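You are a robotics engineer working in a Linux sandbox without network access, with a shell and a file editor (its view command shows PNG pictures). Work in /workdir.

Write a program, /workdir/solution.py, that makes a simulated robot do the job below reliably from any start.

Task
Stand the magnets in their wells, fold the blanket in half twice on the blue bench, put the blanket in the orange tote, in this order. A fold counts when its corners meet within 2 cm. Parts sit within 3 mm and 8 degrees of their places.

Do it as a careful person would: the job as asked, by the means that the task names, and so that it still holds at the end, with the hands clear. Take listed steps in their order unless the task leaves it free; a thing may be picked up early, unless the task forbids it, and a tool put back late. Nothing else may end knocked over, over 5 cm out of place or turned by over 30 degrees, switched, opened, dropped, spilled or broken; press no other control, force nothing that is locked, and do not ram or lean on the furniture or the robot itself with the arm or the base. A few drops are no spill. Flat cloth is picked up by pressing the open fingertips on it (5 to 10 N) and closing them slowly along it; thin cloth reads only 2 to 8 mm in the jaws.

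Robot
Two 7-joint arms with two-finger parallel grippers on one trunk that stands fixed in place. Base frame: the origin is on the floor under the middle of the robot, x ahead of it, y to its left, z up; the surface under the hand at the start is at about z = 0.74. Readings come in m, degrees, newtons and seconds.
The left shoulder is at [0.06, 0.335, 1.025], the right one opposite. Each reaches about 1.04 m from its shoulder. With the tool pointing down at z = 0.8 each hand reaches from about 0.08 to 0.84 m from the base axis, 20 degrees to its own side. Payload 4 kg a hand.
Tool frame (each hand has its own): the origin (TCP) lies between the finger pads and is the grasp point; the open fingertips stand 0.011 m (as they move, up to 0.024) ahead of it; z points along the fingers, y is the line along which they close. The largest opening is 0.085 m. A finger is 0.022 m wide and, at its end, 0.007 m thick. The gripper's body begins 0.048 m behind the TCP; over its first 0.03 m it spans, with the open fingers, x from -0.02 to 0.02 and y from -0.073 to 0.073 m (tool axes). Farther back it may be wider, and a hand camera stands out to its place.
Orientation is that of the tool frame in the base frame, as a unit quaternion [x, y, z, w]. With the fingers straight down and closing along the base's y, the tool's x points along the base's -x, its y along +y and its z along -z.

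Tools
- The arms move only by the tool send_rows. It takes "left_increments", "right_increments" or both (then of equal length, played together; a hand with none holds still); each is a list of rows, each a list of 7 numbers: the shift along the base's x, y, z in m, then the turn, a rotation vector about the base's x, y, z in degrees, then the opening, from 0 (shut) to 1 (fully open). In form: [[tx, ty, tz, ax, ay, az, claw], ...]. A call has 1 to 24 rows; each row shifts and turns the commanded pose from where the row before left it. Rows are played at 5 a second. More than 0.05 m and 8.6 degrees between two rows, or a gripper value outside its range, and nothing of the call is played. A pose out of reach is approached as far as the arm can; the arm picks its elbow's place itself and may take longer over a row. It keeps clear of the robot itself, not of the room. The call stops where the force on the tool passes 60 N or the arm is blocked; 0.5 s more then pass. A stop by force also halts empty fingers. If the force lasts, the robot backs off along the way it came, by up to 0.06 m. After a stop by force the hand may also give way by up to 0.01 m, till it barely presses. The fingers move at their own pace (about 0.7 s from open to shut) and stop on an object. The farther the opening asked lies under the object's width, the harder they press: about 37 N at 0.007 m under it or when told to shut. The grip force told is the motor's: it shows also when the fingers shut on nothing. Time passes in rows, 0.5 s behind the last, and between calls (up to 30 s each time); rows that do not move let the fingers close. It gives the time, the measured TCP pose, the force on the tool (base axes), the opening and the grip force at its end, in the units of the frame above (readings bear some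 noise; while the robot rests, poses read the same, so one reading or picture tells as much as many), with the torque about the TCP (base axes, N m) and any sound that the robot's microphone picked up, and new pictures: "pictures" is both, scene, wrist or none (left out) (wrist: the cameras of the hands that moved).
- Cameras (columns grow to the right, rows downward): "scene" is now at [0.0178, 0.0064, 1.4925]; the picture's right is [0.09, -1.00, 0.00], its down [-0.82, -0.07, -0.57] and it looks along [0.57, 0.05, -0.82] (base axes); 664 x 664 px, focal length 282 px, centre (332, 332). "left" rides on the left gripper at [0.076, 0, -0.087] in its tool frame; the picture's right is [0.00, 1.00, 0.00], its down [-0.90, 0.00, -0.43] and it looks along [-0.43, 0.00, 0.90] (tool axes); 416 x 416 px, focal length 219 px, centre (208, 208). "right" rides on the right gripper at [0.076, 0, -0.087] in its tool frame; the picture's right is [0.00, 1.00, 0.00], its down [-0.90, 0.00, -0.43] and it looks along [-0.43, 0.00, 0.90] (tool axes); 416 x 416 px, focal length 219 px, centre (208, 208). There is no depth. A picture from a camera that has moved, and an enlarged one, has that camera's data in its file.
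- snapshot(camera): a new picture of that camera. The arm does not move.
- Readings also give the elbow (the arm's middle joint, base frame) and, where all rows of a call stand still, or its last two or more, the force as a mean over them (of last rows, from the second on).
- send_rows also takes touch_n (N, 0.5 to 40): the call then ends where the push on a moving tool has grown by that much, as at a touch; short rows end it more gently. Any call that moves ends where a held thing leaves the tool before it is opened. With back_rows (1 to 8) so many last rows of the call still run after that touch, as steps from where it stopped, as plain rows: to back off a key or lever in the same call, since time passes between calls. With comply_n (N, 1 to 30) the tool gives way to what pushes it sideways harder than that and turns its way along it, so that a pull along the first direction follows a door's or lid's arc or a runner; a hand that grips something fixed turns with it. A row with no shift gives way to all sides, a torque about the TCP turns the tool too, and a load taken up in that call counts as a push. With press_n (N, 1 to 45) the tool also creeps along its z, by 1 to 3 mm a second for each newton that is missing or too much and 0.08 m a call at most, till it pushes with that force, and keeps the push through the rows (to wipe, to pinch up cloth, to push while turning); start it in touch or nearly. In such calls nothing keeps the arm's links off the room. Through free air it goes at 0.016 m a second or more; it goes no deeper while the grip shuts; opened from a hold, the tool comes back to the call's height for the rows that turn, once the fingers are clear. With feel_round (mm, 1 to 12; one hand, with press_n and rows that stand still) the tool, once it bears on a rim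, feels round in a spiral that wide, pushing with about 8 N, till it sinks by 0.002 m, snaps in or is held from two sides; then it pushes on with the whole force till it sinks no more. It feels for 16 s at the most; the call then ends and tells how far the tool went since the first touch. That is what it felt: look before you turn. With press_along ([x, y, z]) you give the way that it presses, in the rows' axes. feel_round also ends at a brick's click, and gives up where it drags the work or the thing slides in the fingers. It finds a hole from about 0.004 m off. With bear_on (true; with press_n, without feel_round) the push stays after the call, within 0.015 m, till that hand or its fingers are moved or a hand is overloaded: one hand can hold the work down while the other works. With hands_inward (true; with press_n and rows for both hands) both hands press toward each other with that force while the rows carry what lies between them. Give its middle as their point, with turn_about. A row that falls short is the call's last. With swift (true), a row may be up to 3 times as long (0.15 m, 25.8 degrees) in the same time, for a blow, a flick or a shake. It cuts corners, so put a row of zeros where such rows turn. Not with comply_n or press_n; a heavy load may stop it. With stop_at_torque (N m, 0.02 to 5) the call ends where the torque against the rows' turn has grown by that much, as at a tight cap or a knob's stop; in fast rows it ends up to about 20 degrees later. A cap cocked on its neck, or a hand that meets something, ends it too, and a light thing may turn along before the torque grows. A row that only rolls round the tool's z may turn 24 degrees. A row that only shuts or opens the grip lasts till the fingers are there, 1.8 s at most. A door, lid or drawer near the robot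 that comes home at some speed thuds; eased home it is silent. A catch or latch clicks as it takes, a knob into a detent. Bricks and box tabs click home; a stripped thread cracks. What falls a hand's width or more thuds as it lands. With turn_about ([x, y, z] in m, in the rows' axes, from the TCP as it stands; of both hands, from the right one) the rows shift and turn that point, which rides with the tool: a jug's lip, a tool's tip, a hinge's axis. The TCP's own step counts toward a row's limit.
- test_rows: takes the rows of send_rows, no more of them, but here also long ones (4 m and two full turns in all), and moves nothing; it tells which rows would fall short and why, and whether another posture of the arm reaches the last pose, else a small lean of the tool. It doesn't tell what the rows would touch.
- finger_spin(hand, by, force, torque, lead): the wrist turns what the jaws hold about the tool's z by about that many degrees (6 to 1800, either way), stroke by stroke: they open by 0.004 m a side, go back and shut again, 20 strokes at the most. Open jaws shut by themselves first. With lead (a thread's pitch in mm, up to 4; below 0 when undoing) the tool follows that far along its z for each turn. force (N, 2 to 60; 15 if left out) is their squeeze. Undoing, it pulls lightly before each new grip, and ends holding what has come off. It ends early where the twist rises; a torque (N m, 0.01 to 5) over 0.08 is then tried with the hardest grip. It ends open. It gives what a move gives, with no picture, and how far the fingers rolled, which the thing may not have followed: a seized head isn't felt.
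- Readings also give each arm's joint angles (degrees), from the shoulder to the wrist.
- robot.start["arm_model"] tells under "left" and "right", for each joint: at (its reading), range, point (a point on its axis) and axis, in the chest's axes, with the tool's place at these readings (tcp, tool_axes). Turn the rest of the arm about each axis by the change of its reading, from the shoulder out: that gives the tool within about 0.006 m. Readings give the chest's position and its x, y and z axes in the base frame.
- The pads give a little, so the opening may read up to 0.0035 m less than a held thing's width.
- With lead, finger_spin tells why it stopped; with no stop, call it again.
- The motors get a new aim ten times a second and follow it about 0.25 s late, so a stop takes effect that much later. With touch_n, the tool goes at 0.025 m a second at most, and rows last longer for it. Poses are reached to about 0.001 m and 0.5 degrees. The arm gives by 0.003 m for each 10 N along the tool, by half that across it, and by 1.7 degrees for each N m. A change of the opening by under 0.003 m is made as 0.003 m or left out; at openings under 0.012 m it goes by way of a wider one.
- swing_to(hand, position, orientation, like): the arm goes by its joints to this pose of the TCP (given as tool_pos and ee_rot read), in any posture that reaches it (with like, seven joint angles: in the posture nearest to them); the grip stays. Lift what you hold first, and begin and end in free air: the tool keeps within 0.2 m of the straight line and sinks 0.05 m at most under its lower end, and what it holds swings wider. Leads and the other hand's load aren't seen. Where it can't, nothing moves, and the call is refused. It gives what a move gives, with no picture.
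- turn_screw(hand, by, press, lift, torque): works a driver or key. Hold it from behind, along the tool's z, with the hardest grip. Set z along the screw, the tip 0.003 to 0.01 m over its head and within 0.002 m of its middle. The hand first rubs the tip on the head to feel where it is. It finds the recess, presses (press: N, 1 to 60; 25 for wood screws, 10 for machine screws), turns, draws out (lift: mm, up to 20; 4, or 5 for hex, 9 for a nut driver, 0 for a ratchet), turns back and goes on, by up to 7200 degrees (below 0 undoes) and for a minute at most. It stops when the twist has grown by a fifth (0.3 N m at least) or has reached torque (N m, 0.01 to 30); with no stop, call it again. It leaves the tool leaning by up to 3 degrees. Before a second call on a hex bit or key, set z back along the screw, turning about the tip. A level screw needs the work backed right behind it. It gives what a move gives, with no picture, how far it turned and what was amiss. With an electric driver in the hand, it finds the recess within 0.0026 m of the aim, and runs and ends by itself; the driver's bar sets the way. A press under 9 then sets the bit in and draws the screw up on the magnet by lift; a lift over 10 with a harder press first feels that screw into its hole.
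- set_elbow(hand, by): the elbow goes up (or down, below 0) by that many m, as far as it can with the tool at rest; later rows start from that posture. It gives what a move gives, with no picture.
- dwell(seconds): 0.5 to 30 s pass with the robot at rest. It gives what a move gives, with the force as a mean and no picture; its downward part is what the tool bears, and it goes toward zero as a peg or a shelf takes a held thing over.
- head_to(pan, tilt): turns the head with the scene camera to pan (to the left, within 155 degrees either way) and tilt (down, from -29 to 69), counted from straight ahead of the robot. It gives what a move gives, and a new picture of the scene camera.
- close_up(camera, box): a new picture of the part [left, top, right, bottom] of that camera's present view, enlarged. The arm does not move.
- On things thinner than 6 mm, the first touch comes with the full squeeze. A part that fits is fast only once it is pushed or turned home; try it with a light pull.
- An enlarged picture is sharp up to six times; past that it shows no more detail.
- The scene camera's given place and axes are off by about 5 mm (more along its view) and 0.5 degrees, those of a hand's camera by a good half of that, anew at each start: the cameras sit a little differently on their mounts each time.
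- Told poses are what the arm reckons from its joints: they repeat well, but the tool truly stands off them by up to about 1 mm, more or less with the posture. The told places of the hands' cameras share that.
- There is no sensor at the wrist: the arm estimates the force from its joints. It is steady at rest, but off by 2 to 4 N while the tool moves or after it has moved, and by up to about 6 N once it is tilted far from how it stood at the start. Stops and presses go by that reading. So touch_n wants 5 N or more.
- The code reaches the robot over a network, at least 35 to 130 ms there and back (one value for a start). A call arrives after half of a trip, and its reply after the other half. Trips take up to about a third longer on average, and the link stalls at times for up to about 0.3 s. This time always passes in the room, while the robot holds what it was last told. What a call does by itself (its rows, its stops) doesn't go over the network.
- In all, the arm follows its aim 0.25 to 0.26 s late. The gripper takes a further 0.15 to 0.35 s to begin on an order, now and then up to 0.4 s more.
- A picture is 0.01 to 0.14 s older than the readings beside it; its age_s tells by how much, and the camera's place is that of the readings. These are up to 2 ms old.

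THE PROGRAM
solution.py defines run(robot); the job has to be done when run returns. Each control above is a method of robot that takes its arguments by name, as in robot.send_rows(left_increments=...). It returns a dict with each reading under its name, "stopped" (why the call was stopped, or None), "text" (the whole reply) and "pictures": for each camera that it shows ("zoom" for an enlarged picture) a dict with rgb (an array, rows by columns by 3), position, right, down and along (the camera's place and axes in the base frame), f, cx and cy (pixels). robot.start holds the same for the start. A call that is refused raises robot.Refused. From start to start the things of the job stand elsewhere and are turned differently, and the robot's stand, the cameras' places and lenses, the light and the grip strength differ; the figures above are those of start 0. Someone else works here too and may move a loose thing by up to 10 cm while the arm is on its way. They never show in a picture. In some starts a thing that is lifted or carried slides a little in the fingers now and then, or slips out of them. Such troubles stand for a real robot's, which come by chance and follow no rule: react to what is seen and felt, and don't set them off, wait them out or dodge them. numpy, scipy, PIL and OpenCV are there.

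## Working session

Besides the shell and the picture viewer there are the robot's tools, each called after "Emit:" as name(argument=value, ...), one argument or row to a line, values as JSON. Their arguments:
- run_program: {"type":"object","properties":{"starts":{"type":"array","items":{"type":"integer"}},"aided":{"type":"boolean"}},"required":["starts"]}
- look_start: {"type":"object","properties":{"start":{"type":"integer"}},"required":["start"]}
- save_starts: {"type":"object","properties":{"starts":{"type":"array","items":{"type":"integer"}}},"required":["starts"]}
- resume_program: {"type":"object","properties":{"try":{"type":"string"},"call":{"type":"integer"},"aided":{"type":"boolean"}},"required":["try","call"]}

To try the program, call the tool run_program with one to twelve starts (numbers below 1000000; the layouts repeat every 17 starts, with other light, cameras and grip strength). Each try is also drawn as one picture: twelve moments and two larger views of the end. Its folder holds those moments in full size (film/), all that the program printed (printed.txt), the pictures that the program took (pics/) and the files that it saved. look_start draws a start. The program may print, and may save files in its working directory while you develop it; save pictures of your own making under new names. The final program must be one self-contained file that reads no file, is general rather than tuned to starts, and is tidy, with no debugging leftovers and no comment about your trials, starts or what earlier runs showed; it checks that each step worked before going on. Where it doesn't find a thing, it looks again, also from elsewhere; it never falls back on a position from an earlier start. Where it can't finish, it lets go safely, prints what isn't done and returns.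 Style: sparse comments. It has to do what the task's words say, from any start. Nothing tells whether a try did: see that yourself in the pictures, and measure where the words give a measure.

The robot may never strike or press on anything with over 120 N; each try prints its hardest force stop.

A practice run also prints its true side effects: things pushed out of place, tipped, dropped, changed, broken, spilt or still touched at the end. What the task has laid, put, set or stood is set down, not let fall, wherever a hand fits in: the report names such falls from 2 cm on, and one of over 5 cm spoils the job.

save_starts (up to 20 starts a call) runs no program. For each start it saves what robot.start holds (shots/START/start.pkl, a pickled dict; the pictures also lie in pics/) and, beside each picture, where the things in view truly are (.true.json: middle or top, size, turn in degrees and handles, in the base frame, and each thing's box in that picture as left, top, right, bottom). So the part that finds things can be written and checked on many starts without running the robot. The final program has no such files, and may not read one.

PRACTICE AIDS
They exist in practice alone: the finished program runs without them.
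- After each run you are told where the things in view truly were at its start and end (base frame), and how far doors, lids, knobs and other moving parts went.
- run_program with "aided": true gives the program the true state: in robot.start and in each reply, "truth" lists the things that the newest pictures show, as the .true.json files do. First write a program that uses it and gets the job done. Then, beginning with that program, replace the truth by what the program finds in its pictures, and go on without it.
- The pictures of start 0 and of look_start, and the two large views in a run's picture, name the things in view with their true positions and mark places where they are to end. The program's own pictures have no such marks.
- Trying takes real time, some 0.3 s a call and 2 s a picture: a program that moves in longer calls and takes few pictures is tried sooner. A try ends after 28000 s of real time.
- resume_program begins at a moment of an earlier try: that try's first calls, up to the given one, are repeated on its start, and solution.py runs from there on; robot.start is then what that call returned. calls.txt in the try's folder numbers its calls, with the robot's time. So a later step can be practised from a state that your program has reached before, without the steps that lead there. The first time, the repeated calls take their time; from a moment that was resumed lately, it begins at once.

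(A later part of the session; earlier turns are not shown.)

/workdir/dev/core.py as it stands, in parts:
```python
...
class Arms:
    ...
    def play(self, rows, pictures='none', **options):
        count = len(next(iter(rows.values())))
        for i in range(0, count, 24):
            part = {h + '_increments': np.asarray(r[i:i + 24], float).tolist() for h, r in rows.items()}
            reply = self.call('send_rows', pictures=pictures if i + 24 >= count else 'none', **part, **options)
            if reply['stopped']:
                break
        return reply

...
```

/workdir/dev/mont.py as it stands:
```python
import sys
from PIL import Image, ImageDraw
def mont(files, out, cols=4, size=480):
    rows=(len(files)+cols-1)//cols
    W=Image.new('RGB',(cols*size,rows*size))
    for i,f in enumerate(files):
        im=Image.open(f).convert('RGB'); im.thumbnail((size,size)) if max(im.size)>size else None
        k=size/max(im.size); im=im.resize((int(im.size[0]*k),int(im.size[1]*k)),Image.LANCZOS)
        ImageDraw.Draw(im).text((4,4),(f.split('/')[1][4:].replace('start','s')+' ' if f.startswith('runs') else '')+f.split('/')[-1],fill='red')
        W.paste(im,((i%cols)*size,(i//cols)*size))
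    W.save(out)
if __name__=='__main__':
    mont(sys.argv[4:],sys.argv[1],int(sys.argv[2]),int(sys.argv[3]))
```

```bash
cd /workdir && ls runs/085_start53/pics | grep png | tr '\n' ' '; grep -v '^     >' runs/085_start53/log.txt | sed 's/send_rows //; s/<fold_again[^ ]*//; s/real=[0-9]*//; s/q\[[^]]*\]//g' | cut -c1-220 | grep -v "snapshot" | sed -n '/take_half\|turn_over/,$p' | head -90; diff dev/cloth_cross2.py dev/cloth.py | head -150
```

```text
087_left.png 087_right.png 088_left.png 088_right.png 088_scene.png 094_left.png 094_scene.png 095_left.png 110_left.png 111_left.png 111_right.png 119_left.png 119_right.png 119_scene.png 120_scene.png 121_zoom.png 122_right.png 123_left.png 123_right.png 137_right.png [8] reach<take_half t=214.4   | l [0.6565 0.2157 0.8104] F[-0.5, -2.0, -0.4] gap 0.0849 g0.0  | r [0.5422 0.1236 0.8818] F[1.3, 2.0, 2.9] gap 0.0851 g0.0 
[9] gather<take_half t=216.0   | l [0.6571 0.2146 0.7399] F[1.2, -1.7, 0.3] gap 0.0621 g0.0 
[10] gather<take_half t=217.3   | l [0.6587 0.2144 0.7356] F[-0.6, -1.0, 6.3] gap 0.0623 g2.0 
[11] gather<take_half t=219.5   | l [0.6596 0.2343 0.7418] F[1.0, -3.6, 8.1] gap 0.0113 g1.0 
     c [[0.452, 0.536, 0.741], [0.454, 0.179, 0.741], [0.452, 0.172, 0.741], [0.447, 0.527, 0.741]] open 0.48 top 0.764
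## pinch [(0.0113, 8.1)]
##      TRUE [357, 7, 355, 10, 364, 348] [[452, 536, 1], [454, 179, 1], [452, 172, 1], [447, 527, 1]] top 0.764
[12] lift<take_half t=221.1   | l [0.6583 0.2361 0.7417] F[2.5, -1.7, 3.5] gap 0.0037 g29.8 
     c [[0.452, 0.536, 0.741], [0.455, 0.179, 0.741], [0.453, 0.172, 0.741], [0.447, 0.527, 0.741]] open 0.48 top 0.764
## lifted [(0.0037, 29.8)]
[13] lift<take_half t=222.1   | l [0.6569 0.2367 0.7615] F[1.8, -0.8, -1.1] gap 0.0037 g29.8 
     c [[0.452, 0.536, 0.741], [0.456, 0.179, 0.741], [0.454, 0.172, 0.741], [0.447, 0.527, 0.741]] open 0.48 top 0.787
## lifted [(0.0037, 29.8)]
[14] take_half t=224.4   | l [0.608  0.2323 0.84  ] F[1.9, -0.8, -3.0] gap 0.0032 g29.6  | r [0.5423 0.1229 0.8818] F[2.2, 2.1, 2.7] gap 0.0605 g0.0 
     c [[0.464, 0.529, 0.741], [0.443, 0.173, 0.741], [0.441, 0.166, 0.741], [0.458, 0.521, 0.741]] open 0.42 top 0.855
## room 0.05503675104846277
[15] take_half t=226.6   | r [0.543  0.1779 0.7673] F[0.3, 0.5, 2.5] gap 0.0605 g0.0 
## room -0.0015857063877078165
[16] take_half t=229.9   | r [0.5429 0.239  0.7667] F[1.1, 0.6, 1.4] gap 0.0605 g0.0 
## room -0.0020983143060520904
[17] take_half t=231.4   | l [0.626  0.2331 0.815 ] F[0.8, -1.4, -2.5] gap 0.0032 g29.6  | r [0.5076 0.2256 0.769 ] F[1.4, 1.8, 2.4] gap 0.0453 g0.0 
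     c [[0.464, 0.529, 0.741], [0.44, 0.173, 0.741], [0.436, 0.166, 0.745], [0.458, 0.521, 0.741]] open 0.44 top 0.83
## room 0.033604876559748156
[18] take_half t=233.4   | l [0.6388 0.2315 0.7794] F[2.1, -2.3, -0.9] gap 0.0032 g29.4  | r [0.4552 0.2122 0.7633] F[2.3, 0.4, 2.1] gap 0.0248 g0.2 
     c [[0.464, 0.529, 0.741], [0.434, 0.184, 0.772], [0.433, 0.177, 0.777], [0.458, 0.521, 0.741]] open 0.45 top 0.797
## room 0.08554061059400914
[19] take_half t=234.6   | r [0.4561 0.2048 0.7543] F[0.3, 2.4, 2.5] gap 0.0028 g29.8 
     c [[0.464, 0.529, 0.741], [0.437, 0.184, 0.771], [0.436, 0.177, 0.778], [0.458, 0.521, 0.741]] open 0.45 top 0.798
## room 0.08252402776518486
[20] take_half t=237.9  left | l [0.5664 0.2407 0.8406] F[1.5, -1.1, -1.2] gap 0.0032 g29.4 
     c [[0.49, 0.512, 0.741], [0.437, 0.184, 0.771], [0.437, 0.177, 0.778], [0.483, 0.504, 0.741]] open 0.36 top 0.865
## pinch 0.0032 0.0028 [0.4562 0.2048 0.7541]
##      TRUE [333, 9, 332, 10, 341, 324] [[490, 512, 1], [437, 184, 31], [437, 177, 38], [483, 504, 1]] top 0.865
## cloth [8 7 6 6 5 6 6 6 5 5 5 5 4 3 3 2 1 1 0 0 0 0 0 0 0 0 0 0 0 0 0 0 0 0 0 0 0 0 0 0 0 0 0 0 0 0 0 0 0 0] [ 9 18 16 15 12  8  4  2  0  0  0  0  0  0  0  0  0  0  0  0  0  0  0  0  0  0  0  0  0  0  0  0  0  0  0  0 
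## room 0.04635540907761003
[21] through<turn_over t=243.7  right+left | l [0.638  0.1553 0.8356] F[1.7, -1.9, -2.4] gap 0.0032 g30.0  | r [0.4507 0.1573 0.8193] F[0.4, -1.1, 0.1] gap 0.0028 g29.8 
     c [[0.434, 0.305, 0.741], [0.426, 0.157, 0.841], [0.429, 0.158, 0.849], [0.43, 0.296, 0.741]] open 0.3 top 0.852
## follow [0.0032, 0.0028]
##      TRUE [178, 8, 175, 9, 182, 171] [[434, 305, 1], [426, 157, 101], [429, 158, 109], [430, 296, 1]] top 0.852
## found [0.6678 0.306  0.74  ] [0.4347 0.3024 0.74  ] 0.0006884230439634931 0.24 0.018500000000000003 0.018000000000000002
##      TRUE [178, 8, 175, 9, 182, 171] [[434, 305, 1], [426, 157, 101], [429, 158, 109], [430, 296, 1]] top 0.852
## room 0.040923088658088816
[22] through<turn_over t=246.8   | l [0.6548 0.244  0.757 ] F[-2.8, 1.8, 8.6] gap 0.0032 g29.6  | r [0.4577 0.2828 0.7576] F[4.0, -3.3, 7.2] gap 0.0028 g29.9 
     c [[0.438, 0.324, 0.741], [0.437, 0.282, 0.783], [0.441, 0.283, 0.79], [0.433, 0.315, 0.742]] open 0.25 top 0.79
## follow [0.0032, 0.0028]
##      TRUE [59, 8, 58, 10, 63, 52] [[1, 23, -23], [0, -19, 19], [4, -18, 26], [-4, 14, -22]] top 0.79
## room 0.041065557317541065
[23] brush<turn_over t=248.4   | l [0.6547 0.2623 0.7528] F[0.3, -1.5, -0.6] gap 0.0405 g0.0 
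     c [[0.444, 0.332, 0.741], [0.432, 0.283, 0.779], [0.436, 0.284, 0.785], [0.439, 0.323, 0.741]] open 0.25 top 0.785
## room 0.04149139031525391
[24] brush<turn_over t=250.6   | l [0.6532 0.3337 0.7947] F[1.2, 0.1, -0.7] gap 0.0405 g0.0 
     c [[0.444, 0.331, 0.741], [0.432, 0.283, 0.779], [0.436, 0.284, 0.785], [0.439, 0.322, 0.742]] open 0.25 top 0.785
## room 0.0542058836807711
[25] brush<turn_over t=252.2   | r [0.4525 0.304  0.7538] F[0.9, 0.4, 0.0] gap 0.04 g0.0 
     c [[0.443, 0.335, 0.741], [0.443, 0.316, 0.778], [0.45, 0.319, 0.781], [0.438, 0.327, 0.741]] open 0.26 top 0.781
## room 0.04161879855512411
[26] brush<turn_over t=254.0   | r [0.437  0.3346 0.795 ] F[-2.2, -0.6, -0.1] gap 0.04 g0.1 
     c [[0.443, 0.336, 0.741], [0.436, 0.331, 0.749], [0.443, 0.342, 0.747], [0.437, 0.327, 0.742]] open 0.26 top 0.767
## room 0.012683819561318768
[27] rise<turn_over t=255.6   | l [0.6539 0.3343 0.8609] F[2.7, -0.5, -1.5] gap 0.0405 g0.0  | r [0.4368 0.3346 0.8605] F[-0.5, -0.5, -1.4] gap 0.04 g0.0 
[28] reach t=259.7  scene+right+left | l [0.4352 0.6647 1.0595] F[1.6, -1.0, -1.9] gap 0.0851 g0.1  | r [ 0.5563 -0.2764  1.0596] F[-0.6, 2.8, -2.4] gap 0.0851 g0.1 
[30] close_up zoom t=None  zoom
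## RES fold2 [[3, 2, -4], [-4, -3, 4], [3, 8, 2], [-3, -7, -3]] worst 17 mid [440, 334, 745] [0.0851, 0.0851] 0.767 0.26
[31] reach<view_at<overlook<survey_tote<put_away t=262.1  right | r [ 0.5892 -0.0906  1.0975] F[1.7, 0.1, -1.8] gap 0.0851 g0.0 
## shift right None [0.9665 1.     0.9907]
## tote [ 0.6182 -0.0651  0.74  ] 0.11670277267694473 0.34453168511390686 0.22787722945213318 True
[32] reach<view_at<overlook<inspect<measure t=265.6  right+left | l [0.5132 0.2246 0.9949] F[2.5, -1.6, -0.5] gap 0.0851 g0.0  | r [ 0.5566 -0.2767  1.0594] F[0.9, 2.6, 0.3] gap 0.0851 g0.1 
## shift left None [0.9951 1.     0.977 ]
## size [-0.6809  2.918 ] [1.6975 7.2276] [0.9401 1.5535 1.7514 0.8468] [0.6709 0.3085 0.4359 0.3379 0.6488 0.1342 0.4096 0.1586]
##      TRUE [11, 13, 16, 10, 8, 8] [[3, 2, -4], [-4, -3, 4], [3, 8, 2], [-3, -7, -3]] top 0.767
## storing left [(0.33554764594967684, array([-95.8322,   0.    ,   0.    ])), (0.574599583609514, array([84.1678, -5.    ,  0.    ]))]
## storing right [(0.9895198359581086, array([-95.8322, -25.    ,   0.    ])), (0.08432394444556236, array([84.1678, 10.    ,  0.    ]))]
[33] reach<take_packet<put_away t=269.5   | l [0.4356 0.6659 1.0598] F[2.6, -0.5, -1.8] gap 0.0851 g0.0  | r [0.5307 0.1612 0.8101] F[-0.1, 0.5, -1.6] gap 0.0851 g0.0 
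[34] gather<take_packet<put_away t=271.1   | r [0.5316 0.1614 0.7424] F[0.3, 0.7, 1.7] gap 0.0665 g0.4 
     c [[0.442, 0.336, 0.741], [0.435, 0.33, 0.745], [0.442, 0.342, 0.748], [0.437, 0.328, 0.742]] open 0.26 top 0.769
[35] gather<take_packet<put_away t=272.4   | r [0.532  0.1619 0.7383] F[-0.4, -1.3, 6.9] gap 0.0667 g1.4 
     c [[0.442, 0.336, 0.741], [0.435, 0.33, 0.745], [0.442, 0.343, 0.748], [0.437, 0.328, 0.742]] open 0.26 top 0.765
[36] gather<take_packet<put_away t=274.8   | r [0.5337 0.1631 0.7446] F[2.5, 0.1, 8.0] gap 0.0189 g3.4 
     c [[0.439, 0.334, 0.741], [0.432, 0.325, 0.745], [0.438, 0.34, 0.748], [0.435, 0.325, 0.742]] open 0.25 top 0.77
## pinch [(0.0189, 8.0)]
##      TRUE [12, 16, 16, 9, 9, 4] [[3, 3, -3], [-4, -6, 1], [2, 9, 4], [-1, -6, -2]] top 0.77
[37] lift<take_packet<put_away t=276.4   | r [0.5319 0.1632 0.7449] F[-0.2, -1.9, 8.4] gap 0.0071 g17.6 
     c [[0.44, 0.333, 0.741], [0.433, 0.324, 0.745], [0.438, 0.339, 0.748], [0.435, 0.324, 0.742]] open 0.24 top 0.768
## lifted [(0.0071, 17.6)]
[38] lift<take_packet<put_away t=277.3   | r [0.5305 0.1615 0.7625] F[1.4, 1.0, -1.2] gap 0.0064 g15.4 
     c [[0.44, 0.33, 0.741], [0.433, 0.322, 0.745], [0.439, 0.336, 0.748], [0.435, 0.321, 0.742]] open 0.23 top 0.782
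## lifted [(0.0064, 15.4)]
[39] put_away t=282.7   | r [ 0.6462 -0.1385  0.7727] F[1.2, -0.3, -1.4] gap 0.0064 g14.8 
     c [[0.568, 0.039, 0.745], [0.56, 0.023, 0.749], [0.57, 0.038, 0.753], [0.559, 0.026, 0.745]] open 0.18 top 0.792
[40] put_away t=283.7   | r [ 0.646  -0.1412  0.757 ] F[-0.5, 0.7, 1.6] gap 0.0064 g15.0 
11c11
< RIDGE = 0.02  # cloth in the fingers on each side of a gathered ridge
---
> RIDGE, TAB = 0.02, 0.044  # cloth in the fingers when a ridge is gathered, and when a crease is rolled up
162c162
<     """The half that the second fold turns over; its frame stands at the first crease's end and faces along the side edge.
---
>     """Folded cloth by its edge on the scooper's side; the frame stands at that edge's far end and faces along it.
164c164
<     One hand pinches that end, where the plies are joined; the other scoops up the two loose corners.
---
>     The holder lifts the far end, where the plies are joined, so that the scooper gets a finger under all of them.
165a166
>     ACROSS, ROLL, END = (-0.009, 0.035, 0), (-0.016, 0.012, 90), (-0.03, 0.016, 0)
175,180c176
<     def grip(self):
<         """The holder's pose for the pinch, and its cost."""
<         q, cost = easiest(self.holder, self(-0.009, 0.035), self.f.az, 0, (-20, 35))
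<         return on_edge(q, 0.006), cost + (q[..., 4] / 40) ** 2
< 
<     def hold(self, ahead, inward, up, tilt, bank, yaw=0):
---
>     def pose(self, ahead, inward, up, tilt, bank, yaw=0):
182a179,183
>     def grip(self, ahead, inward, yaw):
>         """The holder's pose for a pinch, and its cost."""
>         q, cost = easiest(self.holder, self(ahead, inward), self.f.az + self.sense * yaw, 0, (-35, 35))
>         return on_edge(q, 0.007), cost + (q[..., 4] / 30) ** 2
> 
185c186
<         q = rolled(pose(self(ahead, inward, up), self.f.az, tilt, -50 * self.sense), roll * self.sense)
---
>         q = rolled(self.pose(ahead, inward, up, tilt, -50), roll * self.sense)
191,192c192,194
<         return {self.holder: choices(self.holder, self(-0.012 - slack, inward[0], ups[0]), self.f.az + self.sense * yaw, 0,
<                                      (-40, 40), roll=banks),
---
>         tilt = self.grip(*self.ROLL)[0][..., 4:5]
>         q, cost = choices(self.holder, self(-TAB - slack, inward[0], ups[0]), self.f.az + self.sense * yaw, 0, (-40, 40), roll=45)
>         return {self.holder: (q, cost + ((q[..., 4] - tilt) / 70) ** 2),
197,201c199,203
<         """The way that lifts the side edge, drags the whole piece outward, and takes the edge half across."""
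<         for inward, up, yaw in ((0.025 - drag / 6, 0.06, 60), (0.05 - drag / 2, 0.1, 40), (0.06 - drag, 0.12, 20)):
<             yield self.options((inward + 0.3 * up + 0.035, inward + 0.3 * up), (up, up), yaw, overhang, 0.012)
<         for inward, ups in ((0.155, (0.1, 0.09)), (0.185, (0.1, 0.09)), (0.215, (0.095, 0.08))):
<             yield self.options((inward - drag, inward - drag), ups, 0, overhang, 0.015)
---
>         """The way that lifts the side edge, drags the whole piece outward, and turns the tab half over."""
>         for inward, up in ((0.025 - drag / 6, 0.06), (0.05 - drag / 2, 0.1), (0.06 - drag, 0.12)):
>             yield self.options((inward, inward + 0.3 * up), (up, up), 90, overhang, 0.01)
>         for inward, ups, yaw in ((0.155, (0.15, 0.1), 60), (0.185, (0.155, 0.1), 10), (0.215, (0.14, 0.1), -40)):
>             yield self.options((inward - drag, inward - drag), ups, yaw, overhang, 0.03)
204,208c206,209
<         """The way on which the side edge comes down, a sheet's width inward."""
<         yield self.options((SHORT - 0.125, SHORT - 0.11), (0.075, 0.07), 0, overhang, 0.015)
<         yield self.options((SHORT - 0.085, SHORT - 0.025 - depth), (0.035, 0.032), 0, overhang, 0.01, 20, 15)
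<         for back, up in ((0.002, 0.02), (0.001, 0.012)):
<             yield self.options((SHORT - back - 0.062, SHORT - back - depth), (up, up), 0, overhang - 0.001, 0.002, 10, 0)
---
>         """The way on which the side edge comes down, a sheet's width inward, slanting so that it does not slide."""
>         yield self.options((SHORT - 0.1, SHORT - 0.072 - depth), (0.11, 0.085), -90, overhang, 0.03)
>         yield self.options((SHORT - 0.04, SHORT - 0.035 - depth), (0.052, 0.05), -90, overhang, 0.025, 20, 15)
>         yield self.options((SHORT - 0.008, SHORT - 0.007 - depth), (0.02, 0.022), -90, overhang - 0.001, 0.012, 10, 0)
354,370d354
<     def plan_storing(self, hand, crease, bed):
<         """A cost, the grip on the packet's crease, and the way over the tote's rim; both frames face the way that it is drawn."""
<         def best(poses, costs):
<             poses = poses.reshape(-1, 6)
<             costs = costs.ravel() + self.hazard({hand: poses, OTHER[hand]: resting(OTHER[hand], self.bench.middle)})
<             return poses[costs.argmin()], costs.min()
< 
<         plans = []
<         for turn in (0, 180):
<             grip, cost = best(*choices(hand, crease(-0.011), crease.az + turn, 0, (-25, 25)))
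<             track = [best(*choices(hand, f(ahead, 0, up), f.az + turn, grip[4], (-30, 40), roll=roll)) for f, ahead, up, roll in (
<                 (crease, -0.01, 0.04, 15), (crease, 0, 0.085, 30), (bed, -0.14, 0.085, 30), (bed, -0.05, 0.085, 30),
<                 (bed, 0.05, 0.07, 30), (bed, 0.072, 0.035, 15), (bed, 0.076, 0.012, 0))]
<             plans.append((cost + sum(c for _, c in track) / 2, hand, on_edge(grip, 0.004), [q for q, _ in track]))
<         print('storing', hand, [(plan[0], plan[2][3:]) for plan in plans])
<         return min(plans, key=lambda plan: plan[0])
< 
378c362
<                      self.bench.crowding(f.box(LONG / 2, SHORT)), 2 * flap.grip()[1], self.plan_drag(flap)[1],
---
>                      self.bench.crowding(f.box(LONG / 2, SHORT)), flap.grip(*flap.ACROSS)[1] + flap.grip(*flap.ROLL)[1], self.plan_drag(flap)[1],
470c454
<     def flatten(self, hand):
---
>     def flatten(self, hand, wide, drift):
472,477c456,459
<         arms = self.arms
<         arms.grip([hand], 0.02)
<         widths = np.r_[np.full(4, 0.02), np.linspace(0.02, 0.06, 6)]
<         arms.play({hand: np.c_[np.zeros((len(widths), 6)), widths / STROKE]}, press_n=4, press_along=[0, 0, -1])
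<         arms.claw[hand] = widths[-1] / STROKE
<         arms.rise(hand, z=TOP + 0.08)
---
>         self.arms.grip([hand], 0.012)
>         self.arms.claw[hand] = wide / STROKE
>         rows = np.c_[np.tile(drift / 6, (6, 1)), np.zeros((6, 3)), np.linspace(0.012, wide, 7)[1:] / STROKE]
>         self.arms.play({hand: np.r_[[[0] * 6 + [0.012 / STROKE]] * 3, rows]}, press_n=5, press_along=[0, 0, -1])
775c757
<     def take_half(self, flap, least):
---
>     def take_corners(self, flap):
778,780c760,762
<         grip = flap.grip()[0]
<         low, raised, eased, out = (flap.hold(*p, grip[4] / 2 + lean, bank) for *p, lean, bank in (
<             (-0.024, 0.055, 0.06, 15, 10), (-0.058, 0.052, 0.1, 25, 20), (-0.04, 0.052, 0.075, 18, 20), (-0.028, 0.052, 0.04, 12, 15)))
---
>         grip = flap.grip(*flap.ACROSS)[0]
>         low, raised, eased, out = (flap.pose(*p, grip[4] / 2 + lean, bank) for *p, lean, bank in (
>             (-0.024, 0.055, 0.06, 15, 10), (-0.058, 0.052, 0.1, 25, 20), (-0.04, 0.052, 0.075, 18, 20), (-0.028, 0.052, 0.035, 12, 12)))
782c764
<             (-0.08, 0.13), (-0.035, 0.036), (-0.025, 0.016), (0.036, 0.014)))
---
>             (-0.08, 0.13), (-0.04, 0.036), (-0.03, 0.016), (0.03, 0.014)))
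785c767
<         if not self.lift(holder, least=least):
---
>         if not self.lift(holder):
792,793c774,775
<         arms.glide({holder: [eased], scooper: [flap.scoop(-0.15, 0.028, 0.016, 10, 25, 0.045)]}, openings={scooper: 0.045}, **along)
<         end = (0.022 - flap.length, 0.022, 0.014, 5, 0)
---
>         arms.glide({holder: [eased], scooper: [flap.scoop(-0.15, 0.023, 0.016, 10, 25, 0.045)]}, openings={scooper: 0.045}, **along)
>         end = (0.022 - flap.length, 0.017, 0.014, 5, 0)
795,796c777,779
<         arms.go(scooper, flap.scoop(*end, 0), step=0.005, ease=False, openings={scooper: 0}, close=True)
<         view = arms.look(holder, arms.go(holder, flap.hold(-0.1, 0.06, 0.1, -grip[4] / 2 - 5, 0, 75), step=0.03, pictures='wrist', close=True))
---
>         down = pose(flap(-0.024, 0.052, 0.008 + 0.00018 * abs(grip[4])), *grip[3:])
>         arms.glide({holder: [out, down], scooper: [flap.scoop(*end, 0)] * 2}, step=0.008, ease=False, openings={scooper: 0}, close=True)
>         self.flatten(holder, 0.06, -0.022 * flap.inward)
798c781
<         if min(map(arms.gap, HANDS)) < TWO_PLIES:
---
>         if arms.gap(scooper) < TWO_PLIES:
800c783,800
<         return self.held_corner(view, scooper)
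---
> 
>     def take_tab(self, flap):
>         """Looks at the side edge and rolls up the crease's end; gives the flap as it lies now, and how its corner is held."""
>         arms, holder = self.arms, flap.holder
>         for _ in range(2):
>             arms.claw[holder] = 1.0
>             tilt = flap.grip(*flap.ROLL)[0][4]
>             ways = moved(arms.pose(holder), 0.07 * UP), flap.pose(-0.115, 0.04, 0.15, tilt - 5, 0, 90)
>             view = arms.look(holder, arms.go(holder, *ways, pictures='wrist', close=True))
```

```bash
cd /workdir && P=runs/085_start53/pics; python3 dev/mont.py v/a.png 3 520 $P/111_left.png $P/111_right.png $P/121_zoom.png $P/123_left.png $P/137_right.png $P/110_left.png
```

```text
(no output)
```

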